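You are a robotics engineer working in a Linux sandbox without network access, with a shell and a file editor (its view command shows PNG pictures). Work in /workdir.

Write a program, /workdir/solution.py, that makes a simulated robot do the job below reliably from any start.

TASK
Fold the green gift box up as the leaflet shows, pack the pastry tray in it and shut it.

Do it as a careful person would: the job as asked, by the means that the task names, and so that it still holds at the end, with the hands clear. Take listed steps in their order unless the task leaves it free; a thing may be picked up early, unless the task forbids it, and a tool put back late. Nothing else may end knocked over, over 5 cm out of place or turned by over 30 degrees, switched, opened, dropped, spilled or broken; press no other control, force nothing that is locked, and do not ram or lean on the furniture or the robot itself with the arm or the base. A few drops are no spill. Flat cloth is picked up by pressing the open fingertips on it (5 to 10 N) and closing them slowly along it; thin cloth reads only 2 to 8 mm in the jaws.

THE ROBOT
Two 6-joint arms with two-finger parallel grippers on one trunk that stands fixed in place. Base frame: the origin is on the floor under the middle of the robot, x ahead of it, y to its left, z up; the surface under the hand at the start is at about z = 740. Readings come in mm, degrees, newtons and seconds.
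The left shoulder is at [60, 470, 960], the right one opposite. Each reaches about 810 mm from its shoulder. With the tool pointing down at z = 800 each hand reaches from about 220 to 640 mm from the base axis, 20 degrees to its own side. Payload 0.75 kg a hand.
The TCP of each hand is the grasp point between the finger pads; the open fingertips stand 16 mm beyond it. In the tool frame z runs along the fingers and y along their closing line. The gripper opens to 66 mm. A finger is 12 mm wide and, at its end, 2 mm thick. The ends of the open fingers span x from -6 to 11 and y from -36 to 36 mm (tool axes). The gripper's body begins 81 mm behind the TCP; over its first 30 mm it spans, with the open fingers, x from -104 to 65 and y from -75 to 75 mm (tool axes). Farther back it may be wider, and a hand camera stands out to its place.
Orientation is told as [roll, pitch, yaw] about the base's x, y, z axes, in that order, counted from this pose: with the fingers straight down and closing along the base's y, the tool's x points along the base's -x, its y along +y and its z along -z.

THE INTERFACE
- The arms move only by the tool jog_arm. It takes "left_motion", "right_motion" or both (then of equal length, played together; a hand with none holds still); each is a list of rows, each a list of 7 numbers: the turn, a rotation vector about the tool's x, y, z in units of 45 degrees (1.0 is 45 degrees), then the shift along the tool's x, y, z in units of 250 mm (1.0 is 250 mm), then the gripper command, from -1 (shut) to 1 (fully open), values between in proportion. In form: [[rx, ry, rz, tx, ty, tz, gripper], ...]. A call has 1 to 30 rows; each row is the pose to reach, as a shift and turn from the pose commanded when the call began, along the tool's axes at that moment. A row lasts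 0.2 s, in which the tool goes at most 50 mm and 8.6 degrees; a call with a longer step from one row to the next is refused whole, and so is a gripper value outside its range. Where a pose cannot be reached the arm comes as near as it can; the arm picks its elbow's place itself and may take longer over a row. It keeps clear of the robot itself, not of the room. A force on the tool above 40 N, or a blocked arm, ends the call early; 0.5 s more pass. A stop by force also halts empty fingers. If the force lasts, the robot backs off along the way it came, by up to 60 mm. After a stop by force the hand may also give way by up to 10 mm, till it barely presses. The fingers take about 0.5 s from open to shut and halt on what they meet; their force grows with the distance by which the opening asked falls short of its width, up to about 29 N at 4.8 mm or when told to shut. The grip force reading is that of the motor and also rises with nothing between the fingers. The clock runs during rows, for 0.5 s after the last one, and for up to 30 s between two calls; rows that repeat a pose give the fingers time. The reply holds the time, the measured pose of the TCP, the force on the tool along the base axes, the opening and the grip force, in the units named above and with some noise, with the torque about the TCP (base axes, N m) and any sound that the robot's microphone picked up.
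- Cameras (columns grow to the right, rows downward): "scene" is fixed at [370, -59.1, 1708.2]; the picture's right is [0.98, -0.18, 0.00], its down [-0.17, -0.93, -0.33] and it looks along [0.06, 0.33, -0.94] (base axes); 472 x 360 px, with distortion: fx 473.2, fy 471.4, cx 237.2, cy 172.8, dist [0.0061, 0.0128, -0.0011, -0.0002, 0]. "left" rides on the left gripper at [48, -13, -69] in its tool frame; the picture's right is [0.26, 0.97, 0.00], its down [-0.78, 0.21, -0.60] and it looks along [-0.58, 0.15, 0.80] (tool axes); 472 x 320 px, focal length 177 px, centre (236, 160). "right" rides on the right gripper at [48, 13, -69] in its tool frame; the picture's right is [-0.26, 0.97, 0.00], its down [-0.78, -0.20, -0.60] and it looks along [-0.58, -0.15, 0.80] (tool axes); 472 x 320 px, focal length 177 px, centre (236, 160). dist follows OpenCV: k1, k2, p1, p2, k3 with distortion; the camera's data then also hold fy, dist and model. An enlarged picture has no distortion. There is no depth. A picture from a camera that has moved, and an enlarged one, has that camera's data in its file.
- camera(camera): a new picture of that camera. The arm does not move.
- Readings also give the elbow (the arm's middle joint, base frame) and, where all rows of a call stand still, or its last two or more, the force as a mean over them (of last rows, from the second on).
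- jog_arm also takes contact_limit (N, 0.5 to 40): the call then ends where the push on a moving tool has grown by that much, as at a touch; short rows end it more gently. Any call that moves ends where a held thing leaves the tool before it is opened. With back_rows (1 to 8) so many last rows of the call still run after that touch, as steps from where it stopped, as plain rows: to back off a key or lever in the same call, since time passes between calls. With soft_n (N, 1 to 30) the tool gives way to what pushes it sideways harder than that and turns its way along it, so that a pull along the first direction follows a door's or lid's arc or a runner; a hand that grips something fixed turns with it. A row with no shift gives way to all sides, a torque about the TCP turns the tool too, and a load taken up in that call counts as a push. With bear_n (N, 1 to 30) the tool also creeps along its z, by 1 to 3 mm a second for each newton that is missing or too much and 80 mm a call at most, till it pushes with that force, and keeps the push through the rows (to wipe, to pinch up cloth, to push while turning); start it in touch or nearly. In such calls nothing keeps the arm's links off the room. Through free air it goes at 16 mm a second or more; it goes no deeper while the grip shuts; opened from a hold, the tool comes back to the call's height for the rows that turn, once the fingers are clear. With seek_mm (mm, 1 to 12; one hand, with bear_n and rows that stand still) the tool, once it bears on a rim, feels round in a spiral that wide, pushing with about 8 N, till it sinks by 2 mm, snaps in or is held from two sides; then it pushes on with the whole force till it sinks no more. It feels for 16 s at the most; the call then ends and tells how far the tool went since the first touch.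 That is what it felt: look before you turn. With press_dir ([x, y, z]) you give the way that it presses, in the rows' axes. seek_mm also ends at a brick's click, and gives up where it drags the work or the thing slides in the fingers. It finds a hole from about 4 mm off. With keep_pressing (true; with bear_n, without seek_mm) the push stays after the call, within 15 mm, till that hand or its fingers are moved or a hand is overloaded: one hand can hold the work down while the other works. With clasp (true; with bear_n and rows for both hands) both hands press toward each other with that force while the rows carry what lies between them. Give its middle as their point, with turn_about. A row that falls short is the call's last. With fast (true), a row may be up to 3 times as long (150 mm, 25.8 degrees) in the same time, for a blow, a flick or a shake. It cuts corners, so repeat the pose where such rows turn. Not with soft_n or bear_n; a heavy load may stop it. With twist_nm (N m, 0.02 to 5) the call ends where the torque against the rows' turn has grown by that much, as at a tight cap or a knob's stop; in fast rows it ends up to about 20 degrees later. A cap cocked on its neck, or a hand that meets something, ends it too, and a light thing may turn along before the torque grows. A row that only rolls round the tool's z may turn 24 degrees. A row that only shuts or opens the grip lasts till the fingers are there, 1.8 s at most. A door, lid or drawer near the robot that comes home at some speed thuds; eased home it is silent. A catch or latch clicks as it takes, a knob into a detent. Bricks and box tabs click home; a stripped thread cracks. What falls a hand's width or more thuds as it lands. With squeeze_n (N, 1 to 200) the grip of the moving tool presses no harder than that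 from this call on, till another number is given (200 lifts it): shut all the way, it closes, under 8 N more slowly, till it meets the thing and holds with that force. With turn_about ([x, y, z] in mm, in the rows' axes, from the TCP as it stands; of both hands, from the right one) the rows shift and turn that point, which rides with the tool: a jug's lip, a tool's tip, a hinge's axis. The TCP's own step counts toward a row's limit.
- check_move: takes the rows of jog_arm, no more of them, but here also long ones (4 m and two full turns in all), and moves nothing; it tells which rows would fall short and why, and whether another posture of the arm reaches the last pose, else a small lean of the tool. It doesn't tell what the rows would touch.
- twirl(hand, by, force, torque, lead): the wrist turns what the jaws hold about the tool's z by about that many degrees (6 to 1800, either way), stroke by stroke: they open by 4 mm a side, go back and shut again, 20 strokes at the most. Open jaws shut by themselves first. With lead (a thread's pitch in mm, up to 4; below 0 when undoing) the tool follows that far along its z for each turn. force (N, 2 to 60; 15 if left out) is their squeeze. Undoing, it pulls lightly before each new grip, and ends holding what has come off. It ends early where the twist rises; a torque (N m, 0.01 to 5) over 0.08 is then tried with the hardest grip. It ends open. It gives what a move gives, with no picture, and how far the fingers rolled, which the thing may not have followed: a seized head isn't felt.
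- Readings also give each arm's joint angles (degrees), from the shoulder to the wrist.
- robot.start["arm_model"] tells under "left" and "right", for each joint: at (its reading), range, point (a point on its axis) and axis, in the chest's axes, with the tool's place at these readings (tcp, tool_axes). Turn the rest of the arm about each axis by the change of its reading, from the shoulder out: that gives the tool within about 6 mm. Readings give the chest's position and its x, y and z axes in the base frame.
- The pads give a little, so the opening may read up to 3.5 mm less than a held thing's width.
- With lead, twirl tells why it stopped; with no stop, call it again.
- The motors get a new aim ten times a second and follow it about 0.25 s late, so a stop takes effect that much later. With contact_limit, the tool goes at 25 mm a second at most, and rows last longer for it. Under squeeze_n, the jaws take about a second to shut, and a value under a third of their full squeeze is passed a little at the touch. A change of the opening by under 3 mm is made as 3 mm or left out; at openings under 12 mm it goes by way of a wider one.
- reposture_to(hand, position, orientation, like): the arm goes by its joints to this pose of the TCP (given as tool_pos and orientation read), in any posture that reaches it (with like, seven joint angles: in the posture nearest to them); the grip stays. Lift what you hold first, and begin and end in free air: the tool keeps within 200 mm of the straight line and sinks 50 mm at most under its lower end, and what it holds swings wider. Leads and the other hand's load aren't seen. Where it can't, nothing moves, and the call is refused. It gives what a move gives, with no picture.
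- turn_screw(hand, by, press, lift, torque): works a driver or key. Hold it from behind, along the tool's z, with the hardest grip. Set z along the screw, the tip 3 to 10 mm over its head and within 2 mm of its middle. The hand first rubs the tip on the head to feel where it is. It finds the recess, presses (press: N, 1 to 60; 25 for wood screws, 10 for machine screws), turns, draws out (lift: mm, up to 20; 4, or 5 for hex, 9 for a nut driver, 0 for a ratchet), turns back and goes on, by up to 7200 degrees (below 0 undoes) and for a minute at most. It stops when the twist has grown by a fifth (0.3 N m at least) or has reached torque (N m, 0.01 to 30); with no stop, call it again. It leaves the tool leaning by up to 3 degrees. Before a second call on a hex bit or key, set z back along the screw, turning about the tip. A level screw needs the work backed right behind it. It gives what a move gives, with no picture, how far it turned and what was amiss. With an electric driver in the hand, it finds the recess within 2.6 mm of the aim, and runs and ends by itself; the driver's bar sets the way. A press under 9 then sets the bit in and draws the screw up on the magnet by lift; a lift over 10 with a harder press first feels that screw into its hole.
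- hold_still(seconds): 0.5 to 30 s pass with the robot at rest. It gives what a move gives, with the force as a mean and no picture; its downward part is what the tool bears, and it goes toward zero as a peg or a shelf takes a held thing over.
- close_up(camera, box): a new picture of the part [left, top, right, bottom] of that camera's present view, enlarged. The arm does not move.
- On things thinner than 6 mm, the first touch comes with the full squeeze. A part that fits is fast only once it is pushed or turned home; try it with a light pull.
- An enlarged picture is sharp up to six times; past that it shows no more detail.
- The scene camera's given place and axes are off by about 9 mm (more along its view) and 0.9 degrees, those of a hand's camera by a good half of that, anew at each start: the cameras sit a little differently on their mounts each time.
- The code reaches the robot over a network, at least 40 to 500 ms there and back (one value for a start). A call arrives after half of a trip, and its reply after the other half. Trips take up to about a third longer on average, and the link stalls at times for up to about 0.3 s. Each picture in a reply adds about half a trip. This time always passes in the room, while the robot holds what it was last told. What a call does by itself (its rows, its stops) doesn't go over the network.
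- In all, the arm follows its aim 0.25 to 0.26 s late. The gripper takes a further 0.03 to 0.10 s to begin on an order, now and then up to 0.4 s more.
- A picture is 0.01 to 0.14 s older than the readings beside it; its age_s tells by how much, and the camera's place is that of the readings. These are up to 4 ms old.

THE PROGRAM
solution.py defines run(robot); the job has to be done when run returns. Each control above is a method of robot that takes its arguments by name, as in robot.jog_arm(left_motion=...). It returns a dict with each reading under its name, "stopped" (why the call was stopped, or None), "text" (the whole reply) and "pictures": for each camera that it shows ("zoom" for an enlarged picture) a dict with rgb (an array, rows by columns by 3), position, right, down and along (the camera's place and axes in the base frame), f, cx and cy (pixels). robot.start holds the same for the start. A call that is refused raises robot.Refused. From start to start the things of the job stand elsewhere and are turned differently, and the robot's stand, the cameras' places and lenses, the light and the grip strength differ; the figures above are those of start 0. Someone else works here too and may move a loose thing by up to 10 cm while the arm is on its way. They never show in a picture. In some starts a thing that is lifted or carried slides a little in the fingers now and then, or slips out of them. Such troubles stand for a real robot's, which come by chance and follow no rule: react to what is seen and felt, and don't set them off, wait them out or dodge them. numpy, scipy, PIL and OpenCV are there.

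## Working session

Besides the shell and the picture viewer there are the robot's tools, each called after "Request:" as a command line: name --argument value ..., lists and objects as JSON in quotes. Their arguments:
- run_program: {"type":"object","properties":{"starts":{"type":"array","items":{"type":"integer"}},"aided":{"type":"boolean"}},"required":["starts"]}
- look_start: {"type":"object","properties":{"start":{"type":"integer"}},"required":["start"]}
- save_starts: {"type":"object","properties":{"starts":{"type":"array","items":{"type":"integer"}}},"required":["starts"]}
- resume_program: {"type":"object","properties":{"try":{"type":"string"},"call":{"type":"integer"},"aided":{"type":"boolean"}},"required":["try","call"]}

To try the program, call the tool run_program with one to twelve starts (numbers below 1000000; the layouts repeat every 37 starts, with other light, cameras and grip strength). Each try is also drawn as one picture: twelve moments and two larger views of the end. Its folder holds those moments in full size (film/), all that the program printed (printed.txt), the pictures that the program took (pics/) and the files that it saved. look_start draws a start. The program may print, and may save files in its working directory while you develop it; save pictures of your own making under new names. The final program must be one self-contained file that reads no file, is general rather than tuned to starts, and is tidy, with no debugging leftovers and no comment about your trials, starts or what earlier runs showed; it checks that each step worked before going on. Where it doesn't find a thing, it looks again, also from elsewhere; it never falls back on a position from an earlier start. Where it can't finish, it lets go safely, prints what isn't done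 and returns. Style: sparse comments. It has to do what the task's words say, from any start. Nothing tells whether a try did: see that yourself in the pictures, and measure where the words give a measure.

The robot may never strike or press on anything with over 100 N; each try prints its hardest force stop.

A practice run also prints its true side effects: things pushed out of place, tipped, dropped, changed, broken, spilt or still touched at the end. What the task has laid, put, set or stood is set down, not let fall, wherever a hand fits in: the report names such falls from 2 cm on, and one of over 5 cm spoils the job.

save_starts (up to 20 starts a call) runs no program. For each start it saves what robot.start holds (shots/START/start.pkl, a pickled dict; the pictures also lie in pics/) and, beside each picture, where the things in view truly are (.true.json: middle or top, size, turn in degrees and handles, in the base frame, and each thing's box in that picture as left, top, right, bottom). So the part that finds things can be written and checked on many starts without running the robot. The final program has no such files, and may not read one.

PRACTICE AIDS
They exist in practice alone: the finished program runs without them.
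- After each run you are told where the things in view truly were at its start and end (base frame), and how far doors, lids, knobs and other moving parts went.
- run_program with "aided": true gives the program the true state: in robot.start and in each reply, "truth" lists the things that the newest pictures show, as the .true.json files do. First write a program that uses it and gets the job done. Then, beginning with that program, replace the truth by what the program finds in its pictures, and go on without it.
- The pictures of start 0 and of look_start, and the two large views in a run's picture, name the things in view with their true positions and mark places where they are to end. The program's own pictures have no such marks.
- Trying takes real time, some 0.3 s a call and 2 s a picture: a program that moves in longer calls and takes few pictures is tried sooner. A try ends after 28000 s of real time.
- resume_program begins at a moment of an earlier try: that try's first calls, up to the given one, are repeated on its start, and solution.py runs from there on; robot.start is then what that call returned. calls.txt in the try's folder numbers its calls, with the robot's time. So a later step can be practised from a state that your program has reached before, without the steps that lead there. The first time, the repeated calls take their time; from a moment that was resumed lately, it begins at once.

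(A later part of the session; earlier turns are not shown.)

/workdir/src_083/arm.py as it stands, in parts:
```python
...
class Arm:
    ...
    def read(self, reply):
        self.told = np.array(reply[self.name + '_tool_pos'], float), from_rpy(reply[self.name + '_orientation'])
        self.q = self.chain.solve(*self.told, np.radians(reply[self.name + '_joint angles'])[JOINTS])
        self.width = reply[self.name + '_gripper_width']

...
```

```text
truly, at the start (base frame, mm): green gift box middle [362.0, -15.0, 741.0], turned -121.0 degrees; pastry tray middle [243.0, -284.0, 754.0], turned -112.0 degrees; green gift box inside top [365.0, -17.0, 743.0], turned -121.0 degrees; green gift box front wall middle [294.0, 26.0, 741.0], turned to 0.0 degrees (shut 90.0, open 0.0); green gift box left front ear middle [350.0, 117.0, 741.0], turned to -0.0 degrees (shut 90.0, open 0.0); green gift box right back ear middle [373.0, -147.0, 741.0], turned to 0.0 degrees (shut 90.0, open 0.0); green gift box right inner wall middle [271.0, -167.0, 741.0], turned to -0.0 degrees (shut 90.0, open 0.0); green gift box right lid wing middle [446.0, -179.0, 741.0], turned to 0.0 degrees (shut 90.0, open 0.0); green gift box right front ear middle [240.0, -67.0, 741.0], turned to -0.0 degrees (shut 90.0, open 0.0); green gift box right wall top middle [286.0, -141.0, 741.0], turned to -0.0 degrees (shut 90.0, open 0.0); green gift box left outer wall middle [421.0, 85.0, 741.0], turned to -0.0 degrees (shut 90.0, open 0.0); green gift box right outer wall middle [302.0, -114.0, 741.0], turned to -0.0 degrees (shut 90.0, open 0.0); green gift box left wall top middle [437.0, 111.0, 741.0], turned to -0.0 degrees (shut 90.0, open 0.0); green gift box left inner wall middle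 [452.0, 137.0, 741.0], turned to -0.0 degrees (shut 90.0, open 0.0); green gift box back wall middle [429.0, -56.0, 741.0], turned to -0.0 degrees (shut 90.0, open 0.0); green gift box left back ear middle [483.0, 37.0, 741.0], turned to 0.0 degrees (shut 90.0, open 0.0)
truly, at the end (base frame, mm): green gift box middle [400.0, 10.0, 741.0], turned 90.0 degrees; green gift box right wall top middle [400.0, 95.0, 796.0], turned to 94.0 degrees (shut 90.0, open 0.0); green gift box left wall top middle [401.0, -75.0, 796.0], turned to 93.4 degrees (shut 90.0, open 0.0); green gift box right outer wall middle [400.0, 99.0, 769.0], turned to 89.5 degrees (shut 90.0, open 0.0); green gift box right inner wall middle [400.0, 92.0, 769.0], turned to 85.2 degrees (shut 90.0, open 0.0); green gift box right lid wing middle [399.0, 86.0, 774.0], turned to 92.6 degrees (shut 90.0, open 0.0); green gift box left outer wall middle [401.0, -78.0, 769.0], turned to 89.5 degrees (shut 90.0, open 0.0); green gift box left inner wall middle [401.0, -71.0, 769.0], turned to 85.9 degrees (shut 90.0, open 0.0); green gift box left lid wing middle [400.0, -66.0, 774.0], turned to 91.8 degrees (shut 90.0, open 0.0); nougat tin middle [730.0, -450.0, 770.0], turned -115.0 degrees
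truly, parts that move: green gift box front wall turns from 90 (shut) to 0 (open) degrees: 0 at the start, 0 to 152.9 on the way, 89.3 at the end; green gift box left front ear turns from 90 (shut) to 0 (open) degrees: -0 at the start, -51.9 to 157.8 on the way, 89.4 at the end; green gift box right back ear turns from 90 (shut) to 0 (open) degrees: 0 at the start, -70.6 to 90 on the way, 89.4 at the end; green gift box right inner wall turns from 90 (shut) to 0 (open) degrees: -0 at the start, -0.2 to 108.1 on the way, 85.2 at the end; green gift box right lid wing turns from 90 (shut) to 0 (open) degrees: 0 at the start, 0 to 157.9 on the way, 92.6 at the end; green gift box right front ear turns from 90 (shut) to 0 (open) degrees: -0 at the start, -51.9 to 153.7 on the way, 89.4 at the end; green gift box right wall top turns from 90 (shut) to 0 (open) degrees: -0 at the start, -0.2 to 98.7 on the way, 94 at the end; green gift box left outer wall turns from 90 (shut) to 0 (open) degrees: -0 at the start, -0 to 90.4 on the way, 89.5 at the end
Could not pack the tray yet: the tray does not sit well in the fingers
Could not pack the tray yet: the tray does not sit well in the fingers

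start 11004: the program ran to its end; ended at 624 s after 375 calls; force stops 0; side effects: none; picture: runs/084_start11004/film.png
truly, at the start (base frame, mm): green gift box middle [329.0, 72.0, 741.0], turned -111.0 degrees; pastry tray middle [352.0, -213.0, 754.0], turned -22.0 degrees; green gift box inside top [333.0, 70.0, 743.0], turned -111.0 degrees; green gift box right back ear middle [364.0, -56.0, 741.0], turned to 0.0 degrees (shut 90.0, open 0.0); green gift box right inner wall middle [267.0, -94.0, 741.0], turned to -0.0 degrees (shut 90.0, open 0.0); green gift box right wall top middle [277.0, -66.0, 741.0], turned to -0.0 degrees (shut 90.0, open 0.0); green gift box right outer wall middle [288.0, -37.0, 741.0], turned to -0.0 degrees (shut 90.0, open 0.0); green gift box right lid wing middle [442.0, -74.0, 741.0], turned to 0.0 degrees (shut 90.0, open 0.0); green gift box right front ear middle [219.0, -1.0, 741.0], turned to -0.0 degrees (shut 90.0, open 0.0); green gift box back wall middle [403.0, 44.0, 741.0], turned to -0.0 degrees (shut 90.0, open 0.0); green gift box front wall middle [255.0, 100.0, 741.0], turned to 0.0 degrees (shut 90.0, open 0.0); green gift box lid middle [476.0, 17.0, 741.0], turned to -0.0 degrees (shut 90.0, open 0.0); green gift box left front ear middle [294.0, 200.0, 741.0], turned to -0.0 degrees (shut 90.0, open 0.0); green gift box left outer wall middle [370.0, 180.0, 741.0], turned to -0.0 degrees (shut 90.0, open 0.0); green gift box tuck flap middle [544.0, -9.0, 741.0], turned to -0.0 degrees (shut 90.0, open 0.0); green gift box left wall top middle [381.0, 209.0, 741.0], turned to -0.0 degrees (shut 90.0, open 0.0)
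truly, at the end (base frame, mm): green gift box left wall top middle [387.0, -90.0, 796.0], turned to 93.6 degrees (shut 90.0, open 0.0); green gift box right wall top middle [389.0, 81.0, 796.0], turned to 94.6 degrees (shut 90.0, open 0.0); green gift box left outer wall middle [387.0, -93.0, 769.0], turned to 89.5 degrees (shut 90.0, open 0.0); green gift box right outer wall middle [389.0, 84.0, 769.0], turned to 89.5 degrees (shut 90.0, open 0.0); green gift box left inner wall middle [387.0, -86.0, 769.0], turned to 85.7 degrees (shut 90.0, open 0.0); green gift box left lid wing middle [386.0, -81.0, 774.0], turned to 91.9 degrees (shut 90.0, open 0.0); green gift box right inner wall middle [389.0, 77.0, 769.0], turned to 84.6 degrees (shut 90.0, open 0.0); green gift box right lid wing middle [388.0, 71.0, 774.0], turned to 93.8 degrees (shut 90.0, open 0.0)
truly, parts that move: green gift box right back ear turns from 90 (shut) to 0 (open) degrees: 0 at the start, -74.2 to 150.4 on the way, 89.4 at the end; green gift box right inner wall turns from 90 (shut) to 0 (open) degrees: -0 at the start, -0 to 108.9 on the way, 84.6 at the end; green gift box right wall top turns from 90 (shut) to 0 (open) degrees: -0 at the start, -0.2 to 98.7 on the way, 94.6 at the end; green gift box right outer wall turns from 90 (shut) to 0 (open) degrees: -0 at the start, -0.1 to 90.4 on the way, 89.5 at the end; green gift box right lid wing turns from 90 (shut) to 0 (open) degrees: 0 at the start, 0 to 160 on the way, 93.8 at the end; green gift box right front ear turns from 90 (shut) to 0 (open) degrees: -0 at the start, -59.7 to 154.1 on the way, 89.4 at the end; green gift box back wall turns from 90 (shut) to 0 (open) degrees: -0 at the start, -0 to 161.3 on the way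, 91.1 at the end; green gift box front wall turns from 90 (shut) to 0 (open) degrees: 0 at the start, 0 to 155.2 on the way, 89.3 at the end

start 11005: the program ran to its end; ended at 620 s after 364 calls; force stops 0; side effects: none; picture: runs/084_start11005/film.png
truly, at the start (base frame, mm): green gift box middle [334.0, 278.0, 741.0], turned -123.0 degrees; pastry tray middle [353.0, -138.0, 754.0], turned 175.0 degrees; green gift box inside top [337.0, 276.0, 743.0], turned -123.0 degrees; green gift box right inner wall middle [237.0, 130.0, 741.0], turned to -0.0 degrees (shut 90.0, open 0.0); green gift box right wall top middle [253.0, 156.0, 741.0], turned to -0.0 degrees (shut 90.0, open 0.0); green gift box right back ear middle [340.0, 146.0, 741.0], turned to 0.0 degrees (shut 90.0, open 0.0); green gift box right outer wall middle [270.0, 181.0, 741.0], turned to -0.0 degrees (shut 90.0, open 0.0); green gift box right lid wing middle [412.0, 111.0, 741.0], turned to 0.0 degrees (shut 90.0, open 0.0); green gift box left front ear middle [328.0, 411.0, 741.0], turned to -0.0 degrees (shut 90.0, open 0.0); green gift box left inner wall middle [431.0, 426.0, 741.0], turned to -0.0 degrees (shut 90.0, open 0.0); green gift box left wall top middle [414.0, 401.0, 741.0], turned to -0.0 degrees (shut 90.0, open 0.0); green gift box left outer wall middle [397.0, 375.0, 741.0], turned to -0.0 degrees (shut 90.0, open 0.0); green gift box right front ear middle [210.0, 231.0, 741.0], turned to -0.0 degrees (shut 90.0, open 0.0); green gift box back wall middle [400.0, 235.0, 741.0], turned to -0.0 degrees (shut 90.0, open 0.0); green gift box front wall middle [268.0, 322.0, 741.0], turned to 0.0 degrees (shut 90.0, open 0.0); green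 gift box lid middle [465.0, 193.0, 741.0], turned to -0.0 degrees (shut 90.0, open 0.0)
truly, at the end (base frame, mm): green gift box middle [401.0, -1.0, 741.0], turned 90.0 degrees; green gift box right wall top middle [400.0, 84.0, 796.0], turned to 94.2 degrees (shut 90.0, open 0.0); green gift box left wall top middle [401.0, -86.0, 796.0], turned to 93.5 degrees (shut 90.0, open 0.0); green gift box right outer wall middle [400.0, 88.0, 769.0], turned to 89.5 degrees (shut 90.0, open 0.0); green gift box right back ear middle [372.0, 84.0, 767.0], turned to 89.4 degrees (shut 90.0, open 0.0); green gift box left outer wall middle [401.0, -89.0, 769.0], turned to 89.5 degrees (shut 90.0, open 0.0); green gift box right inner wall middle [400.0, 80.0, 769.0], turned to 85.1 degrees (shut 90.0, open 0.0); green gift box left inner wall middle [401.0, -82.0, 769.0], turned to 85.7 degrees (shut 90.0, open 0.0); green gift box right lid wing middle [399.0, 74.0, 774.0], turned to 94.5 degrees (shut 90.0, open 0.0); green gift box left lid wing middle [400.0, -77.0, 774.0], turned to 93.5 degrees (shut 90.0, open 0.0); green gift box right front ear middle [430.0, 84.0, 768.0], turned to 89.4 degrees (shut 90.0, open 0.0); green gift box left front ear middle [430.0, -86.0, 768.0], turned to 89.4 degrees (shut 90.0, open 0.0)
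truly, parts that move: green gift box right inner wall turns from 90 (shut) to 0 (open) degrees: -0 at the start, -0.1 to 109.5 on the way, 85.1 at the end; green gift box right wall top turns from 90 (shut) to 0 (open) degrees: -0 at the start, -0.2 to 98.2 on the way, 94.2 at the end; green gift box right back ear turns from 90 (shut) to 0 (open) degrees: 0 at the start, -73.9 to 151 on the way, 89.4 at the end; green gift box right outer wall turns from 90 (shut) to 0 (open) degrees: -0 at the start, -0.1 to 90.4 on the way, 89.5 at the end; green gift box right lid wing turns from 90 (shut) to 0 (open) degrees: 0 at the start, 0 to 161.3 on the way, 94.5 at the end; green gift box left front ear turns from 90 (shut) to 0 (open) degrees: -0 at the start, -59.3 to 156.8 on the way, 89.4 at the end; green gift box left inner wall turns from 90 (shut) to 0 (open) degrees: -0 at the start, -0.2 to 105.3 on the way, 85.7 at the end; green gift box left wall top turns from 90 (shut) to 0 (open) degrees: -0 at the start, -0.1 to 98.2 on the way, 93.5 at the end

start 11006: the program ran to its end; ended at 577 s after 341 calls; force stops 0; side effects: none; picture: runs/084_start11006/film.png
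truly, at the start (base frame, mm): green gift box middle [363.0, 20.0, 741.0], turned -70.0 degrees; pastry tray middle [307.0, -222.0, 754.0], turned 55.0 degrees; green gift box inside top [366.0, 21.0, 743.0], turned -70.0 degrees; green gift box left outer wall middle [324.0, 129.0, 741.0], turned to -0.0 degrees (shut 90.0, open 0.0); green gift box left wall top middle [313.0, 158.0, 741.0], turned to -0.0 degrees (shut 90.0, open 0.0); green gift box left inner wall middle [303.0, 186.0, 741.0], turned to -0.0 degrees (shut 90.0, open 0.0); green gift box left back ear middle [400.0, 147.0, 741.0], turned to 0.0 degrees (shut 90.0, open 0.0); green gift box left front ear middle [253.0, 95.0, 741.0], turned to -0.0 degrees (shut 90.0, open 0.0); green gift box right inner wall middle [422.0, -147.0, 741.0], turned to -0.0 degrees (shut 90.0, open 0.0); green gift box right wall top middle [412.0, -119.0, 741.0], turned to -0.0 degrees (shut 90.0, open 0.0); green gift box right front ear middle [326.0, -107.0, 741.0], turned to -0.0 degrees (shut 90.0, open 0.0); green gift box back wall middle [437.0, 46.0, 741.0], turned to -0.0 degrees (shut 90.0, open 0.0); green gift box front wall middle [288.0, -7.0, 741.0], turned to 0.0 degrees (shut 90.0, open 0.0); green gift box right outer wall middle [402.0, -90.0, 741.0], turned to -0.0 degrees (shut 90.0, open 0.0); green gift box left lid wing middle [478.0, 164.0, 741.0], turned to 0.0 degrees (shut 90.0, open 0.0); green gift box lid middle [510.0, 72.0, 741.0], turned to -0.0 degrees (shut 90.0, open 0.0)
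truly, at the end (base frame, mm): green gift box middle [396.0, 5.0, 741.0], turned 90.0 degrees; green gift box right wall top middle [396.0, 90.0, 796.0], turned to 92.4 degrees (shut 90.0, open 0.0); green gift box right outer wall middle [396.0, 94.0, 769.0], turned to 89.5 degrees (shut 90.0, open 0.0); green gift box left wall top middle [397.0, -80.0, 796.0], turned to 94.0 degrees (shut 90.0, open 0.0); green gift box right inner wall middle [396.0, 87.0, 770.0], turned to 86.8 degrees (shut 90.0, open 0.0); green gift box right lid wing middle [395.0, 82.0, 774.0], turned to 91.2 degrees (shut 90.0, open 0.0); green gift box left outer wall middle [397.0, -83.0, 769.0], turned to 89.5 degrees (shut 90.0, open 0.0); green gift box left back ear middle [368.0, -80.0, 767.0], turned to 89.4 degrees (shut 90.0, open 0.0); green gift box left inner wall middle [397.0, -76.0, 769.0], turned to 85.2 degrees (shut 90.0, open 0.0); green gift box left lid wing middle [396.0, -71.0, 774.0], turned to 92.7 degrees (shut 90.0, open 0.0)
truly, parts that move: green gift box left outer wall turns from 90 (shut) to 0 (open) degrees: -0 at the start, -0.1 to 90.4 on the way, 89.5 at the end; green gift box left wall top turns from 90 (shut) to 0 (open) degrees: -0 at the start, -0 to 97.3 on the way, 94 at the end; green gift box left inner wall turns from 90 (shut) to 0 (open) degrees: -0 at the start, -0 to 111.3 on the way, 85.2 at the end; green gift box left back ear turns from 90 (shut) to 0 (open) degrees: 0 at the start, -62.1 to 150.2 on the way, 89.4 at the end; green gift box left front ear turns from 90 (shut) to 0 (open) degrees: -0 at the start, -66.6 to 158.7 on the way, 89.4 at the end; green gift box right inner wall turns from 90 (shut) to 0 (open) degrees: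 -0 at the start, -0.1 to 110.2 on the way, 86.8 at the end; green gift box right wall top turns from 90 (shut) to 0 (open) degrees: -0 at the start, -0.2 to 98.8 on the way, 92.4 at the end; green gift box right front ear turns from 90 (shut) to 0 (open) degrees: -0 at the start, -66.6 to 156.8 on the way, 89.4 at the end

start 11007: the program ran to its end; ended at 632 s after 366 calls; force stops 0; side effects: none; picture: runs/084_start11007/film.png
truly, at the start (base frame, mm): green gift box middle [312.0, 270.0, 741.0], turned -93.0 degrees; pastry tray middle [484.0, -54.0, 754.0], turned 67.0 degrees; green gift box inside top [316.0, 270.0, 743.0], turned -93.0 degrees; green gift box left inner wall middle [321.0, 447.0, 741.0], turned to -0.0 degrees (shut 90.0, open 0.0); green gift box left wall top middle [320.0, 417.0, 741.0], turned to -0.0 degrees (shut 90.0, open 0.0); green gift box left outer wall middle [318.0, 386.0, 741.0], turned to -0.0 degrees (shut 90.0, open 0.0); green gift box left back ear middle [395.0, 373.0, 741.0], turned to 0.0 degrees (shut 90.0, open 0.0); green gift box left front ear middle [240.0, 382.0, 741.0], turned to -0.0 degrees (shut 90.0, open 0.0); green gift box left lid wing middle [474.0, 359.0, 741.0], turned to 0.0 degrees (shut 90.0, open 0.0); green gift box back wall middle [391.0, 266.0, 741.0], turned to -0.0 degrees (shut 90.0, open 0.0); green gift box front wall middle [233.0, 275.0, 741.0], turned to 0.0 degrees (shut 90.0, open 0.0); green gift box lid middle [468.0, 262.0, 741.0], turned to -0.0 degrees (shut 90.0, open 0.0); green gift box tuck flap middle [542.0, 258.0, 741.0], turned to -0.0 degrees (shut 90.0, open 0.0); green gift box right back ear middle [384.0, 159.0, 741.0],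 turned to 0.0 degrees (shut 90.0, open 0.0); green gift box right outer wall middle [306.0, 155.0, 741.0], turned to -0.0 degrees (shut 90.0, open 0.0); green gift box right front ear middle [229.0, 167.0, 741.0], turned to -0.0 degrees (shut 90.0, open 0.0)
truly, at the end (base frame, mm): green gift box middle [403.0, 4.0, 741.0], turned 91.0 degrees; green gift box right wall top middle [402.0, 89.0, 796.0], turned to 94.4 degrees (shut 90.0, open 0.0); green gift box left wall top middle [404.0, -81.0, 796.0], turned to 93.8 degrees (shut 90.0, open 0.0); green gift box right outer wall middle [402.0, 93.0, 769.0], turned to 89.5 degrees (shut 90.0, open 0.0); green gift box right back ear middle [373.0, 89.0, 767.0], turned to 89.4 degrees (shut 90.0, open 0.0); green gift box left outer wall middle [404.0, -84.0, 769.0], turned to 89.5 degrees (shut 90.0, open 0.0); green gift box right inner wall middle [402.0, 86.0, 769.0], turned to 84.9 degrees (shut 90.0, open 0.0); green gift box right lid wing middle [401.0, 81.0, 774.0], turned to 91.4 degrees (shut 90.0, open 0.0); green gift box left inner wall middle [404.0, -77.0, 769.0], turned to 85.5 degrees (shut 90.0, open 0.0); green gift box left lid wing middle [403.0, -72.0, 774.0], turned to 92.4 degrees (shut 90.0, open 0.0); leaflet middle [717.0, 259.0, 873.0], turned -89.0 degrees
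truly, parts that move: green gift box left inner wall turns from 90 (shut) to 0 (open) degrees: -0 at the start, -0.1 to 108.8 on the way, 85.5 at the end; green gift box left wall top turns from 90 (shut) to 0 (open) degrees: -0 at the start, -0.1 to 97 on the way, 93.8 at the end; green gift box left outer wall turns from 90 (shut) to 0 (open) degrees: -0 at the start, -0.1 to 90.4 on the way, 89.5 at the end; green gift box left back ear turns from 90 (shut) to 0 (open) degrees: 0 at the start, -67.4 to 90 on the way, 89.4 at the end; green gift box left front ear turns from 90 (shut) to 0 (open) degrees: -0 at the start, -58 to 158.3 on the way, 89.4 at the end; green gift box left lid wing turns from 90 (shut) to 0 (open) degrees: 0 at the start, 0 to 157.7 on the way, 92.4 at the end; green gift box back wall turns from 90 (shut) to 0 (open) degrees: -0 at the start, -0.1 to 159.2 on the way, 91.2 at the end; green gift box front wall turns from 90 (shut) to 0 (open) degrees: 0 at the start, 0 to 154.7 on the way, 89.3 at the end
Could not clear the tray away yet: the fingers did not get round the tray

start 11008: the program ran to its end; ended at 683 s after 351 calls; force stops 0; side effects: none; picture: runs/084_start11008/film.png
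truly, at the start (base frame, mm): green gift box middle [307.0, 149.0, 741.0], turned -87.0 degrees; pastry tray middle [421.0, -134.0, 754.0], turned 47.0 degrees; green gift box inside top [311.0, 149.0, 743.0], turned -87.0 degrees; green gift box right inner wall middle [316.0, -28.0, 741.0], turned to -0.0 degrees (shut 90.0, open 0.0); green gift box left back ear middle [379.0, 260.0, 741.0], turned to 0.0 degrees (shut 90.0, open 0.0); green gift box right wall top middle [314.0, 2.0, 741.0], turned to -0.0 degrees (shut 90.0, open 0.0); green gift box left inner wall middle [298.0, 325.0, 741.0], turned to -0.0 degrees (shut 90.0, open 0.0); green gift box left lid wing middle [459.0, 253.0, 741.0], turned to 0.0 degrees (shut 90.0, open 0.0); green gift box left wall top middle [300.0, 295.0, 741.0], turned to -0.0 degrees (shut 90.0, open 0.0); green gift box right outer wall middle [313.0, 33.0, 741.0], turned to -0.0 degrees (shut 90.0, open 0.0); green gift box left outer wall middle [301.0, 265.0, 741.0], turned to -0.0 degrees (shut 90.0, open 0.0); green gift box right front ear middle [235.0, 38.0, 741.0], turned to -0.0 degrees (shut 90.0, open 0.0); green gift box right back ear middle [390.0, 45.0, 741.0], turned to 0.0 degrees (shut 90.0, open 0.0); green gift box back wall middle [386.0, 153.0, 741.0], turned to -0.0 degrees (shut 90.0, open 0.0); green gift box lid middle [463.0, 156.0, 741.0], turned to -0.0 degrees (shut 90.0, open 0.0); green gift box left front ear middle [224.0, 252.0, 741.0], turned to -0.0 degrees (shut 90.0, open 0.0)
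truly, at the end (base frame, mm): green gift box middle [391.0, 6.0, 741.0], turned 88.0 degrees; green gift box right wall top middle [394.0, 91.0, 796.0], turned to 94.2 degrees (shut 90.0, open 0.0); green gift box left wall top middle [388.0, -79.0, 796.0], turned to 93.8 degrees (shut 90.0, open 0.0); green gift box right back ear middle [365.0, 92.0, 767.0], turned to 89.4 degrees (shut 90.0, open 0.0); green gift box right outer wall middle [394.0, 94.0, 769.0], turned to 89.5 degrees (shut 90.0, open 0.0); green gift box left outer wall middle [388.0, -83.0, 769.0], turned to 89.5 degrees (shut 90.0, open 0.0); green gift box right inner wall middle [394.0, 87.0, 769.0], turned to 85.1 degrees (shut 90.0, open 0.0); green gift box right lid wing middle [393.0, 82.0, 774.0], turned to 92.5 degrees (shut 90.0, open 0.0); green gift box left inner wall middle [388.0, -75.0, 769.0], turned to 85.5 degrees (shut 90.0, open 0.0); green gift box left lid wing middle [387.0, -70.0, 774.0], turned to 92.6 degrees (shut 90.0, open 0.0)
truly, parts that move: green gift box right inner wall turns from 90 (shut) to 0 (open) degrees: -0 at the start, -0 to 108.6 on the way, 85.1 at the end; green gift box left back ear turns from 90 (shut) to 0 (open) degrees: 0 at the start, -70 to 90 on the way, 89.4 at the end; green gift box right wall top turns from 90 (shut) to 0 (open) degrees: -0 at the start, -0.2 to 99 on the way, 94.2 at the end; green gift box left inner wall turns from 90 (shut) to 0 (open) degrees: -0 at the start, -0 to 103.2 on the way, 85.5 at the end; green gift box left lid wing turns from 90 (shut) to 0 (open) degrees: 0 at the start, 0 to 158.3 on the way, 92.6 at the end; green gift box left wall top turns from 90 (shut) to 0 (open) degrees: -0 at the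 start, -0.1 to 95.1 on the way, 93.8 at the end; green gift box right outer wall turns from 90 (shut) to 0 (open) degrees: -0 at the start, -0.1 to 90.5 on the way, 89.5 at the end; green gift box left outer wall turns from 90 (shut) to 0 (open) degrees: -0 at the start, -0.1 to 90.4 on the way, 89.5 at the end

start 11009: the program ran to its end; ended at 880 s after 421 calls; force stops 0; side effects: none; picture: runs/084_start11009/film.png
truly, at the start (base frame, mm): green gift box middle [321.0, 134.0, 741.0], turned -70.0 degrees; pastry tray middle [259.0, -122.0, 754.0], turned 137.0 degrees; green gift box inside top [324.0, 135.0, 743.0], turned -70.0 degrees; green gift box left back ear middle [356.0, 262.0, 741.0], turned to 0.0 degrees (shut 90.0, open 0.0); green gift box left wall top middle [270.0, 272.0, 741.0], turned to -0.0 degrees (shut 90.0, open 0.0); green gift box left outer wall middle [280.0, 243.0, 741.0], turned to -0.0 degrees (shut 90.0, open 0.0); green gift box left inner wall middle [259.0, 300.0, 741.0], turned to -0.0 degrees (shut 90.0, open 0.0); green gift box left lid wing middle [434.0, 280.0, 741.0], turned to 0.0 degrees (shut 90.0, open 0.0); green gift box back wall middle [395.0, 162.0, 741.0], turned to -0.0 degrees (shut 90.0, open 0.0); green gift box left front ear middle [211.0, 208.0, 741.0], turned to -0.0 degrees (shut 90.0, open 0.0); green gift box lid middle [467.0, 188.0, 741.0], turned to -0.0 degrees (shut 90.0, open 0.0); green gift box right front ear middle [285.0, 7.0, 741.0], turned to -0.0 degrees (shut 90.0, open 0.0); green gift box tuck flap middle [536.0, 214.0, 741.0], turned to -0.0 degrees (shut 90.0, open 0.0); green gift box right inner wall middle [382.0, -32.0, 741.0], turned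 to -0.0 degrees (shut 90.0, open 0.0); green gift box right wall top middle [372.0, -4.0, 741.0], turned to -0.0 degrees (shut 90.0, open 0.0); green gift box front wall middle [247.0, 107.0, 741.0], turned to 0.0 degrees (shut 90.0, open 0.0)
truly, at the end (base frame, mm): green gift box middle [391.0, -1.0, 741.0], turned 91.0 degrees; green gift box right wall top middle [389.0, 84.0, 796.0], turned to 93.9 degrees (shut 90.0, open 0.0); green gift box left wall top middle [393.0, -86.0, 796.0], turned to 93.5 degrees (shut 90.0, open 0.0); green gift box right outer wall middle [389.0, 87.0, 769.0], turned to 89.5 degrees (shut 90.0, open 0.0); green gift box left outer wall middle [393.0, -90.0, 769.0], turned to 89.5 degrees (shut 90.0, open 0.0); green gift box right lid wing middle [391.0, 75.0, 781.0], turned to 91.8 degrees (shut 90.0, open 0.0); green gift box right inner wall middle [389.0, 80.0, 769.0], turned to 85.4 degrees (shut 90.0, open 0.0); green gift box left lid wing middle [394.0, -78.0, 781.0], turned to 89.3 degrees (shut 90.0, open 0.0); green gift box left inner wall middle [393.0, -82.0, 769.0], turned to 85.7 degrees (shut 90.0, open 0.0)
truly, parts that move: green gift box left back ear turns from 90 (shut) to 0 (open) degrees: 0 at the start, -70.8 to 90 on the way, 89.4 at the end; green gift box left wall top turns from 90 (shut) to 0 (open) degrees: -0 at the start, -0.1 to 94.6 on the way, 93.5 at the end; green gift box left outer wall turns from 90 (shut) to 0 (open) degrees: -0 at the start, -0.1 to 90.4 on the way, 89.5 at the end; green gift box left inner wall turns from 90 (shut) to 0 (open) degrees: -0 at the start, -0.2 to 107.8 on the way, 85.7 at the end; green gift box left lid wing turns from 90 (shut) to 0 (open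) degrees: 0 at the start, 0 to 152.8 on the way, 89.3 at the end; green gift box back wall turns from 90 (shut) to 0 (open) degrees: -0 at the start, -0 to 160.2 on the way, 91.2 at the end; green gift box left front ear turns from 90 (shut) to 0 (open) degrees: -0 at the start, -48.7 to 157.5 on the way, 89.4 at the end; green gift box lid turns from 90 (shut) to 0 (open) degrees: -0 at the start, -93.2 to 90.8 on the way, 84.4 at the end
Could not shut the lid yet: the tuck does not go inside the front wall
Could not shut the lid yet: the lid panel stands at only -4 degrees

start 10008: the program ran to its end; ended at 615 s after 363 calls; force stops 0; side effects: none; picture: runs/084_start10008/film.png
truly, at the start (base frame, mm): green gift box middle [312.0, 271.0, 741.0], turned -93.0 degrees; pastry tray middle [484.0, -54.0, 754.0], turned 67.0 degrees; green gift box inside top [316.0, 270.0, 743.0], turned -93.0 degrees; green gift box left inner wall middle [321.0, 447.0, 741.0], turned to -0.0 degrees (shut 90.0, open 0.0); green gift box left wall top middle [320.0, 417.0, 741.0], turned to -0.0 degrees (shut 90.0, open 0.0); green gift box left outer wall middle [318.0, 386.0, 741.0], turned to -0.0 degrees (shut 90.0, open 0.0); green gift box left back ear middle [395.0, 374.0, 741.0], turned to 0.0 degrees (shut 90.0, open 0.0); green gift box left front ear middle [240.0, 382.0, 741.0], turned to -0.0 degrees (shut 90.0, open 0.0); green gift box left lid wing middle [474.0, 359.0, 741.0], turned to 0.0 degrees (shut 90.0, open 0.0); green gift box back wall middle [391.0, 266.0, 741.0], turned to -0.0 degrees (shut 90.0, open 0.0); green gift box front wall middle [233.0, 275.0, 741.0], turned to 0.0 degrees (shut 90.0, open 0.0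); green gift box lid middle [468.0, 262.0, 741.0], turned to -0.0 degrees (shut 90.0, open 0.0); green gift box tuck flap middle [542.0, 258.0, 741.0], turned to -0.0 degrees (shut 90.0, open 0.0); green gift box right back ear middle [384.0, 159.0, 741.0], turned to 0.0 degrees (shut 90.0, open 0.0); green gift box right outer wall middle [306.0, 155.0, 741.0], turned to -0.0 degrees (shut 90.0, open 0.0); green gift box right front ear middle [229.0, 167.0, 741.0], turned to -0.0 degrees (shut 90.0, open 0.0)
truly, at the end (base frame, mm): green gift box left wall top middle [394.0, -86.0, 796.0], turned to 93.9 degrees (shut 90.0, open 0.0); green gift box right wall top middle [394.0, 84.0, 796.0], turned to 94.1 degrees (shut 90.0, open 0.0); green gift box left outer wall middle [394.0, -90.0, 769.0], turned to 89.5 degrees (shut 90.0, open 0.0); green gift box right outer wall middle [394.0, 88.0, 769.0], turned to 89.5 degrees (shut 90.0, open 0.0); green gift box left inner wall middle [394.0, -82.0, 769.0], turned to 85.4 degrees (shut 90.0, open 0.0); green gift box left lid wing middle [393.0, -77.0, 774.0], turned to 93.4 degrees (shut 90.0, open 0.0); green gift box right inner wall middle [394.0, 80.0, 769.0], turned to 85.1 degrees (shut 90.0, open 0.0); green gift box right lid wing middle [393.0, 75.0, 774.0], turned to 91.8 degrees (shut 90.0, open 0.0); leaflet middle [717.0, 259.0, 873.0], turned -89.0 degrees
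truly, parts that move: green gift box left inner wall turns from 90 (shut) to 0 (open) degrees: -0 at the start, -0.6 to 109.6 on the way, 85.4 at the end; green gift box left wall top turns from 90 (shut) to 0 (open) degrees: -0 at the start, -0.5 to 95.2 on the way, 93.9 at the end; green gift box left outer wall turns from 90 (shut) to 0 (open) degrees: -0 at the start, -0 to 90.4 on the way, 89.5 at the end; green gift box left back ear turns from 90 (shut) to 0 (open) degrees: 0 at the start, -68.2 to 154.7 on the way, 89.4 at the end; green gift box left front ear turns from 90 (shut) to 0 (open) degrees: -0 at the start, -60.5 to 160.8 on the way, 89.4 at the end; green gift box left lid wing turns from 90 (shut) to 0 (open) degrees: 0 at the start, 0 to 159.6 on the way, 93.4 at the end; green gift box back wall turns from 90 (shut) to 0 (open) degrees: -0 at the start, -0 to 159.5 on the way, 91.1 at the end; green gift box front wall turns from 90 (shut) to 0 (open) degrees: 0 at the start, 0 to 155.5 on the way, 89.3 at the end

start 10011: the program ran to its end; ended at 555 s after 329 calls; force stops 0; side effects: none; picture: runs/084_start10011/film.png
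truly, at the start (base frame, mm): green gift box middle [355.0, 25.0, 741.0], turned -46.0 degrees; pastry tray middle [369.0, -268.0, 754.0], turned -14.0 degrees; green gift box inside top [358.0, 28.0, 743.0], turned -46.0 degrees; green gift box right front ear middle [374.0, -106.0, 741.0], turned to -0.0 degrees (shut 90.0, open 0.0); green gift box back wall middle [411.0, 80.0, 741.0], turned to -0.0 degrees (shut 90.0, open 0.0); green gift box left outer wall middle [274.0, 108.0, 741.0], turned to -0.0 degrees (shut 90.0, open 0.0); green gift box left back ear middle [335.0, 156.0, 741.0], turned to 0.0 degrees (shut 90.0, open 0.0); green gift box left wall top middle [252.0, 130.0, 741.0], turned to -0.0 degrees (shut 90.0, open 0.0); green gift box front wall middle [298.0, -30.0, 741.0], turned to 0.0 degrees (shut 90.0, open 0.0); green gift box right inner wall middle [478.0, -102.0, 741.0], turned to -0.0 degrees (shut 90.0, open 0.0); green gift box left front ear middle [224.0, 48.0, 741.0], turned to -0.0 degrees (shut 90.0, open 0.0); green gift box right wall top middle [457.0, -80.0, 741.0], turned to -0.0 degrees (shut 90.0, open 0.0); green gift box left inner wall middle [231.0, 152.0, 741.0], turned to -0.0 degrees (shut 90.0, open 0.0); green gift box right outer wall middle [436.0, -58.0, 741.0], turned to -0.0 degrees (shut 90.0, open 0.0); green gift box lid middle [467.0, 134.0, 741.0], turned to -0.0 degrees (shut 90.0, open 0.0); green gift box left lid wing middle [400.0, 204.0, 741.0], turned to 0.0 degrees (shut 90.0, open 0.0)
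truly, at the end (base frame, mm): green gift box middle [390.0, 3.0, 741.0], turned 91.0 degrees; green gift box right wall top middle [390.0, 88.0, 796.0], turned to 94.4 degrees (shut 90.0, open 0.0); green gift box left wall top middle [391.0, -82.0, 796.0], turned to 93.4 degrees (shut 90.0, open 0.0); green gift box right outer wall middle [390.0, 91.0, 769.0], turned to 89.5 degrees (shut 90.0, open 0.0); green gift box left outer wall middle [391.0, -86.0, 769.0], turned to 89.5 degrees (shut 90.0, open 0.0); green gift box left back ear middle [363.0, -83.0, 767.0], turned to 89.4 degrees (shut 90.0, open 0.0); green gift box right inner wall middle [390.0, 84.0, 769.0], turned to 84.8 degrees (shut 90.0, open 0.0); green gift box right lid wing middle [389.0, 78.0, 774.0], turned to 95.1 degrees (shut 90.0, open 0.0); green gift box left inner wall middle [391.0, -79.0, 769.0], turned to 85.9 degrees (shut 90.0, open 0.0); green gift box left lid wing middle [390.0, -72.0, 774.0], turned to 94.9 degrees (shut 90.0, open 0.0)
truly, parts that move: green gift box right front ear turns from 90 (shut) to 0 (open) degrees: -0 at the start, -54.2 to 152.4 on the way, 89.4 at the end; green gift box back wall turns from 90 (shut) to 0 (open) degrees: -0 at the start, -0 to 159.6 on the way, 91.1 at the end; green gift box left outer wall turns from 90 (shut) to 0 (open) degrees: -0 at the start, -0.1 to 90.4 on the way, 89.5 at the end; green gift box left back ear turns from 90 (shut) to 0 (open) degrees: 0 at the start, -68.9 to 153.6 on the way, 89.4 at the end; green gift box left wall top turns from 90 (shut) to 0 (open) degrees: -0 at the start, -0.1 to 94.9 on the way, 93.4 at the end; green gift box front wall turns from 90 (shut) to 0 (open) degrees: 0 at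 the start, 0 to 153.6 on the way, 89.3 at the end; green gift box right inner wall turns from 90 (shut) to 0 (open) degrees: -0 at the start, -0.2 to 110.1 on the way, 84.8 at the end; green gift box left front ear turns from 90 (shut) to 0 (open) degrees: -0 at the start, -54.2 to 155.5 on the way, 89.4 at the end
```

```bash
cd /workdir && ./sm 12; cat > rolls.py <<'E'
import glob,re,sys
for d in sorted(glob.glob('runs/%s*'%sys.argv[1])):
    try: L=open(d+'/log.txt').read().split('\n')
    except: continue
    for i,l in enumerate(L):
        m=re.match(r'\s*[\d.]+ rolled ([lr])\[(.*?)\] e\[(.*?)\].*? w(\d+) \|(.*)',l)
        if m and 'box' in m[5]:
            S='L' if m[1]=='r' else 'R'
            g=lambda s,k:(re.search(S+k+r'=(-?\d+)',s) or [0,'0'])[1]
            s='%s %s roll h%4.1f w%s %s/%s'%(d[14:],S,float(m[2].split()[2]),m[4],g(m[5],'t'),g(m[5],'i'))
            for l2 in L[i+1:i+9]:
                m2=re.match(r'\s*[\d.]+ (pinched down|pinched|borne|pressed) ([lr])\[(.*?)\] e\[(.*?)\].*? w(\d+) \|(.*)',l2)
                if m2: s+=' | %s h%4.1f w%s %s/%s'%(m2[1][:4],float(m2[3].split()[2]),m2[5],g(m2[6],'t'),g(m2[6],'i'))
                if 'click' in l2: s+=' C'
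            print(s)
E
python3 rolls.py 084; ./sl 084_start11009 | sed -n '/## 11/,$p' | cut -c1-230
```

```text
084_start10008: DONE
084_start10011: DONE
084_start11000: [10 the right hand cannot reach [380.  -6. 828.]] [10 the right hand cannot reach [380.  -7. 828.]] DONE
084_start11001: DONE
084_start11002: DONE
084_start11003: [10 the tray does not sit well in the fingers] [10 the tray does not sit well in the fingers] DONE
084_start11004: DONE
084_start11005: DONE
084_start11006: DONE
084_start11007: [1 the fingers did not get round the tray] DONE
084_start11008: DONE
084_start11009: [14 the tuck does not go inside the front wall] [14 the lid panel stands at only -4 degrees] DONE
10008 L roll h11.4 w40 92/52 | pinc h10.6 w8 70/110 C | born h 3.4 w10 81/99 | pres h57.3 w0 95/84
10008 R roll h11.6 w40 99/46 | pinc h10.4 w8 76/105 C | born h 3.9 w10 80/100 | pres h57.8 w0 95/85
10011 L roll h12.2 w38 88/57 | pinc h10.1 w8 73/107 C | born h 2.8 w10 83/98 | pres h56.8 w0 95/84
10011 R roll h13.1 w38 99/45 | pinc h13.6 w9 70/110 C | born h 3.9 w10 80/100 | pres h57.7 w0 94/85
11000 L roll h13.9 w38 93/50 | pinc h12.4 w8 74/107 C | born h 2.8 w10 84/97 | pres h57.0 w0 88/91
11000 R roll h10.4 w37 99/48 | pinc h10.6 w8 71/109 C | born h 3.5 w10 82/99 | pres h57.1 w0 95/84
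11001 L roll h12.0 w41 98/45 | pinc h10.9 w9 72/108 C | born h 3.4 w10 82/98 | pres h57.6 w0 95/84
11001 R roll h10.8 w37 99/48 | pinc h12.0 w8 70/110 C | born h 4.8 w10 81/100 | pres h58.1 w0 95/84
11002 L roll h11.4 w40 81/64 | pinc h 9.3 w9 78/102 C | born h 3.0 w10 81/100 | pres h56.8 w0 95/84
11002 R roll h12.2 w41 99/44 | pinc h13.5 w9 71/109 C | born h 3.3 w10 82/98 | pres h57.0 w0 95/85
11003 L roll h12.9 w41 98/43 | pinc h12.7 w8 69/111 C | born h 2.7 w10 82/99 | pres h56.6 w0 95/84
11003 R roll h12.2 w40 99/44 | pinc h11.9 w8 72/108 C | born h 2.9 w10 81/99 | pres h56.8 w0 95/84
11004 L roll h13.5 w38 99/45 | pinc h12.0 w9 72/108 C | born h 3.9 w10 81/99 | pres h57.9 w0 95/84
11004 R roll h11.0 w37 99/47 | pinc h10.5 w9 71/109 C | born h 3.5 w10 81/99 | pres h57.1 w0 95/84
11005 L roll h10.9 w38 98/48 | pinc h10.5 w9 75/105 C | born h 2.7 w10 81/99 | pres h56.8 w0 95/84
11005 R roll h11.9 w38 98/47 | pinc h10.2 w9 71/110 C | born h 2.8 w10 81/100 | pres h56.9 w0 95/84
11006 L roll h10.9 w40 97/48 | pinc h10.9 w9 69/111 C | born h 5.3 w10 80/100 | pres h58.9 w0 94/85
11006 R roll h11.0 w38 99/46 | pinc h11.1 w9 70/110 C | born h 3.2 w10 81/100 | pres h57.7 w0 93/86
11007 L roll h11.1 w40 97/48 | pinc h11.0 w9 71/109 C | born h 3.9 w10 81/99 | pres h58.0 w0 95/84
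11007 R roll h11.5 w40 99/45 | pinc h11.5 w9 69/111 C | born h 3.8 w10 80/100 | pres h57.8 w0 95/84
11008 L roll h10.3 w38 81/67 | pinc h 8.1 w9 77/103 C | born h 3.8 w10 80/100 | pres h57.5 w0 95/84
11008 R roll h12.3 w38 99/46 | pinc h12.3 w8 72/109 C | born h 3.6 w10 81/99 | pres h57.4 w0 95/84
11009 L roll h11.0 w38 92/54 | pinc h10.3 w8 72/108 C | born h 3.1 w10 82/98 | pres h57.1 w0 95/85
11009 R roll h13.8 w38 99/45 | pinc h14.0 w8 72/108 C | born h 6.4 w10 81/99 | pres h58.2 w0 95/84
## 11 fold the left wing  t=574
578.7 look 0.88 0.88 | box 387,-6,741 y180 t0 tray 387,-6,757 y90 t0 F=89 B=89 lid=-48 tuck=3 | est 382.1,-0.4 y181.0 F=89 B=89 lid=-47 tuck=2
589.4 look 0.78 0.78 | box 388,-4,742 y180 t0 tray 387,-4,757 y90 t0 F=89 B=90 lid=-18 tuck=3 | est 383.5,1.7 y180.1 F=89 B=89 lid=-15 tuck=2
601.2 held 149 149 r[ 45.8  47.6 120.6] e[-0.1 -1.4  1.7] F[1 4 2] w0 | box 390,-1,741 y182 t0 tray 390,-1,757 y91 t0 F=89 B=90 lid=-18 tuck=3 Lw=153
610.5 look 0.83 0.83 | box 391,-1,741 y182 t0 tray 391,-1,757 y91 t0 tuck=3 Lw=90 | est 385.6,4.5 y182.0 F=89 B=89 lid=-30 Lw=92
## 12 fold the right wing  t=610
615.3 look 0.84 0.84 | box 391,-1,741 y182 t0 tray 391,-1,757 y91 t0 F=89 B=90 lid=-34 tuck=3 Lw=90 | est 385.5,4.7 y182.0 F=89 B=89 lid=-30 Lw=92
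625.9 look 0.81 0.81 | box 394,-3,742 y182 t0 tray 395,-3,757 y91 t0 F=90 B=90 lid=-17 tuck=3 Lw=90 | est 388.6,3.0 y181.9 F=89 B=89 lid=-13 Lw=92
639.3 held 152 150 l[ 44.2 -45.4 121.1] e[-1.3  2.5  2.7] F[-2  0  3] w0 | box 397,-5,742 y181 t0 tray 399,-5,757 y91 t0 F=90 B=90 lid=-17 tuck=3 Lw=89 Rw=156
649.1 look 0.66 0.66 | box 399,-5,741 y181 t0 tray 400,-4,757 y90 t0 tuck=3 Lw=89 Rw=92 | est 393.6,-1.8 y181.0 F=89 B=89 lid=-33 tuck=11 Lw=92 Rw=92
## 13 fold the tuck  t=649
653.9 look 0.82 0.82 | box 399,-5,741 y181 t0 tray 400,-4,757 y90 t0 F=90 B=90 lid=-33 tuck=3 Lw=89 Rw=92 | est 393.6,0.7 y181.1 F=89 B=89 lid=-33 tuck=11 Lw=92 Rw=92
660.4 holding l[  2.3 -87.5  56.6] e[ 2.3 -1.5 -1.6] F[ 0  0 16] w0 | box 399,-4,742 y181 t0 tray 400,-4,757 y90 t0 F=90 B=90 lid=-33 tuck=3 Lw=89 Rw=92
671.9 tuck bent r[ 80.5 -21.4 145.7] e[-1.5 -1.4  2.3] F[6 2 3] w2 l[  2.3 -87.2  56.5] e[ 2.3 -1.2 -1.7] F[ 1 -1 15] w0 | box 399,-5,741 y181 t0 tray 400,-5,757 y90 t0 F=90 B=90 lid=-30 tuck=111 Lw=89 Rw=92
675.6 look 0.79 0.79 | box 400,-5,742 y181 t0 tray 401,-5,757 y91 t0 F=90 B=90 lid=-33 tuck=63 Lw=89 Rw=92 | est 394.5,-1.6 y181.6 F=89 B=89 lid=-31 tuck=63 Lw=92 Rw=92
## 14 shut the lid  t=680
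682.9 look 0.81 0.81 | box 400,-4,741 y182 t0 tray 401,-4,757 y91 t0 F=90 B=90 lid=-33 tuck=63 Lw=89 Rw=92 | est 394.3,1.1 y181.7 F=89 B=89 lid=-31 tuck=63 Lw=92 Rw=92
689.6 holding l[  1.4 -86.4  57.4] e[ 1.4 -0.4 -0.8] F[-2  1 16] w0 | box 400,-4,741 y182 t0 tray 401,-4,757 y91 t0 F=90 B=90 lid=-33 tuck=63 Lw=89 Rw=92
696.9 half shut r[-21.8  -1.4 120.3] e[-7.3 -1.4 22.5] F[ 5  8 16] w51 | box 409,7,741 y178 t0 tray 410,7,757 y88 t0 F=90 B=91 lid=29 tuck=96 Lw=89 Rw=92
698.4 tuck in r[-34.3  -0.6 101.7] e[-7.  -0.6 23.9] F[ 4  7 15] w51 | box 409,7,741 y178 t0 tray 410,7,757 y88 t0 F=90 B=90 lid=44 tuck=98 Lw=89 Rw=92
700.9 half shut r[-18.9  -1.6 118.4] e[-6.5 -1.6 21.1] F[ 6 10 16] w49 | box 409,7,741 y178 t0 tray 410,7,757 y88 t0 F=90 B=90 lid=30 tuck=102 Lw=89 Rw=92
702.5 tuck in r[-32.2  -0.5  99.4] e[-6.7 -0.5 21.6] F[ 6  6 14] w49 | box 409,7,741 y178 t0 tray 410,7,757 y88 t0 F=90 B=90 lid=45 tuck=103 Lw=89 Rw=92
704.4 half shut r[-16.8  -1.4 117.5] e[-6.5 -1.4 20.3] F[ 4  7 14] w48 | box 409,7,741 y178 t0 tray 410,7,757 y88 t0 F=90 B=90 lid=30 tuck=106 Lw=89 Rw=92
706.1 tuck in r[-31.4  -0.4  97. ] e[-7.8 -0.4 18.9] F[ 7  6 13] w48 | box 408,7,741 y178 t0 tray 410,7,757 y88 t0 F=90 B=90 lid=46 tuck=107 Lw=89 Rw=92
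  ** FAILED the tuck does not go inside the front wall
724.5 located | box 413,7,741 y182 t0 tray 415,7,757 y91 t0 lid=7 tuck=62 Lw=89 Rw=92 | est 407.6,12.8 y181.8 F=89 B=89 lid=-31 tuck=63 Lw=92 Rw=92
735.1 look 0.85 0.85 | box 413,7,741 y182 t0 tray 415,7,757 y91 t0 lid=7 tuck=62 Lw=89 Rw=92 | est 409.1,10.4 y181.9 F=89 B=89 lid=11 tuck=60 Lw=92 Rw=90
745.3 look 0.74 0.74 | box 413,7,741 y182 t0 tray 414,7,757 y91 t0 F=90 B=90 lid=2 tuck=62 Lw=89 Rw=92 | est 407.2,12.5 y183.1 F=89 B=89 lid=11 tuck=60 Lw=92 Rw=90
752.5 turned l[-35.8 -32.7  45.3] e[-9.6 -1.6  9.3] F[-12  12   2] w2 | box 393,-1,742 y181 t0 tray 396,-1,757 y90 t0 F=90 B=90 lid=3 tuck=136 Rw=92
758.6 located | box 391,-1,741 y182 t0 tray 394,-1,757 y91 t0 lid=-4 tuck=79 Lw=89 Rw=92 | est 385.1,5.0 y182.0 F=89 B=89 lid=11 tuck=60 Lw=92 Rw=90
763.8 look 0.66 0.66 | box 391,-1,741 y182 t0 tray 394,-1,757 y91 t0 F=90 B=89 lid=-4 tuck=79 Lw=89 Rw=92 | est 385.0,4.9 y181.8 F=89 B=89 lid=-1 tuck=61 Lw=92 Rw=90
770.4 holding l[  1.8 -85.9  57.9] e[ 1.8  0.1 -0.3] F[-2  2 14] w0 | box 391,-1,741 y182 t0 tray 394,-1,757 y91 t0 F=90 B=89 lid=-4 tuck=79 Lw=89 Rw=92
777.3 half shut r[-15.6   1.9  96.5] e[-1.1  1.9 -1.3] F[8 8 4] w34 | box 391,-1,741 y181 t0 tray 393,0,757 y91 t0 F=90 B=89 lid=21 tuck=143 Lw=89 Rw=92
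779.0 tuck in r[-18.   -2.1  74. ] e[ 9.3 -2.1 -3.8] F[12  9  3] w34 | box 391,-1,741 y181 t0 tray 393,0,757 y91 t0 F=90 B=89 lid=3 tuck=82 Lw=89 Rw=92
787.2 pressed r[-53.3   3.5  55. ] e[ 0.8  3.5 -7. ] F[4 3 3] w50 l[  1.9 -86.3  57.8] e[ 1.9 -0.3 -0.4] F[ 0  0 15] w0 | box 390,-1,741 y181 t0 tray 393,0,757 y91 t0 F=90 B=89 lid=-7 tuck=121 Lw=89 Rw=92
796.5 located | box 390,0,741 y181 t0 tray 393,0,757 y91 t0 tuck=82 Lw=89 Rw=92 | est 384.2,5.2 y181.6 F=89 B=89 lid=88 tuck=90 Lw=92 Rw=90
807.1 look 0.90 0.90 | box 390,0,741 y181 t0 tray 393,0,757 y91 t0 tuck=82 Lw=89 Rw=92 | est 385.2,4.6 y182.6 F=89 B=89 lid=-4 tuck=83 Lw=88 Rw=91
  ** FAILED the lid panel stands at only -4 degrees
816.8 located | box 390,0,741 y181 t0 tray 393,0,757 y91 t0 tuck=82 Lw=89 Rw=92 | est 384.3,5.2 y181.6 F=89 B=89 lid=-4 tuck=83 Lw=88 Rw=91
827.4 look 0.90 0.90 | box 390,0,741 y181 t0 tray 393,0,757 y91 t0 tuck=82 Lw=89 Rw=92 | est 385.3,4.5 y182.6 F=89 B=89 lid=-4 tuck=84 Lw=88 Rw=91
835.6 look 0.79 0.79 | box 390,0,741 y181 t0 tray 393,0,757 y91 t0 F=90 B=89 lid=-4 tuck=82 Lw=89 Rw=92 | est 384.6,5.1 y181.7 F=89 B=89 lid=-4 tuck=84 Lw=88 Rw=91
842.0 holding l[  1.7 -83.4  58.2] e[1.7 2.6 0. ] F[ 0  0 15] w0 | box 391,-1,741 y181 t0 tray 393,-1,757 y91 t0 F=90 B=89 lid=-4 tuck=82 Rw=92
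848.9 half shut r[-16.    2.5 100.4] e[-1.5  2.5  2.6] F[8 7 3] w36 | box 391,-1,741 y181 t0 tray 393,-1,757 y91 t0 F=90 B=91 lid=47 tuck=119 Rw=92
850.9 tuck in r[-24.    1.8  78.5] e[3.3 1.8 0.7] F[12 11  6] w32 | box 391,-1,741 y181 t0 tray 393,-1,757 y91 t0 F=90 B=91 lid=64 tuck=126 Rw=92
859.2 pressed r[-49.   -1.6  58.6] e[ 5.1 -1.6 -3.5] F[3 1 4] w50 l[  1.3 -83.4  58.3] e[1.3 2.6 0.1] F[ 1 -1 15] w0 | box 391,-1,741 y181 t0 tray 394,-1,757 y91 t0 F=89 B=91 lid=91 tuck=89 Rw=92
868.5 located | box 391,-1,741 y181 t0 tray 394,-1,757 y91 t0 Rw=92 | est 387.0,4.6 y181.4 F=89 B=89 lid=88 tuck=90 Lw=88 Rw=91
879.1 look 0.81 0.81 | box 391,-1,741 y181 t0 Lw=89 Rw=92 | est 387.2,1.8 y181.8 F=89 B=89 lid=89 tuck=90 Lw=88 Rw=91
DONE
```

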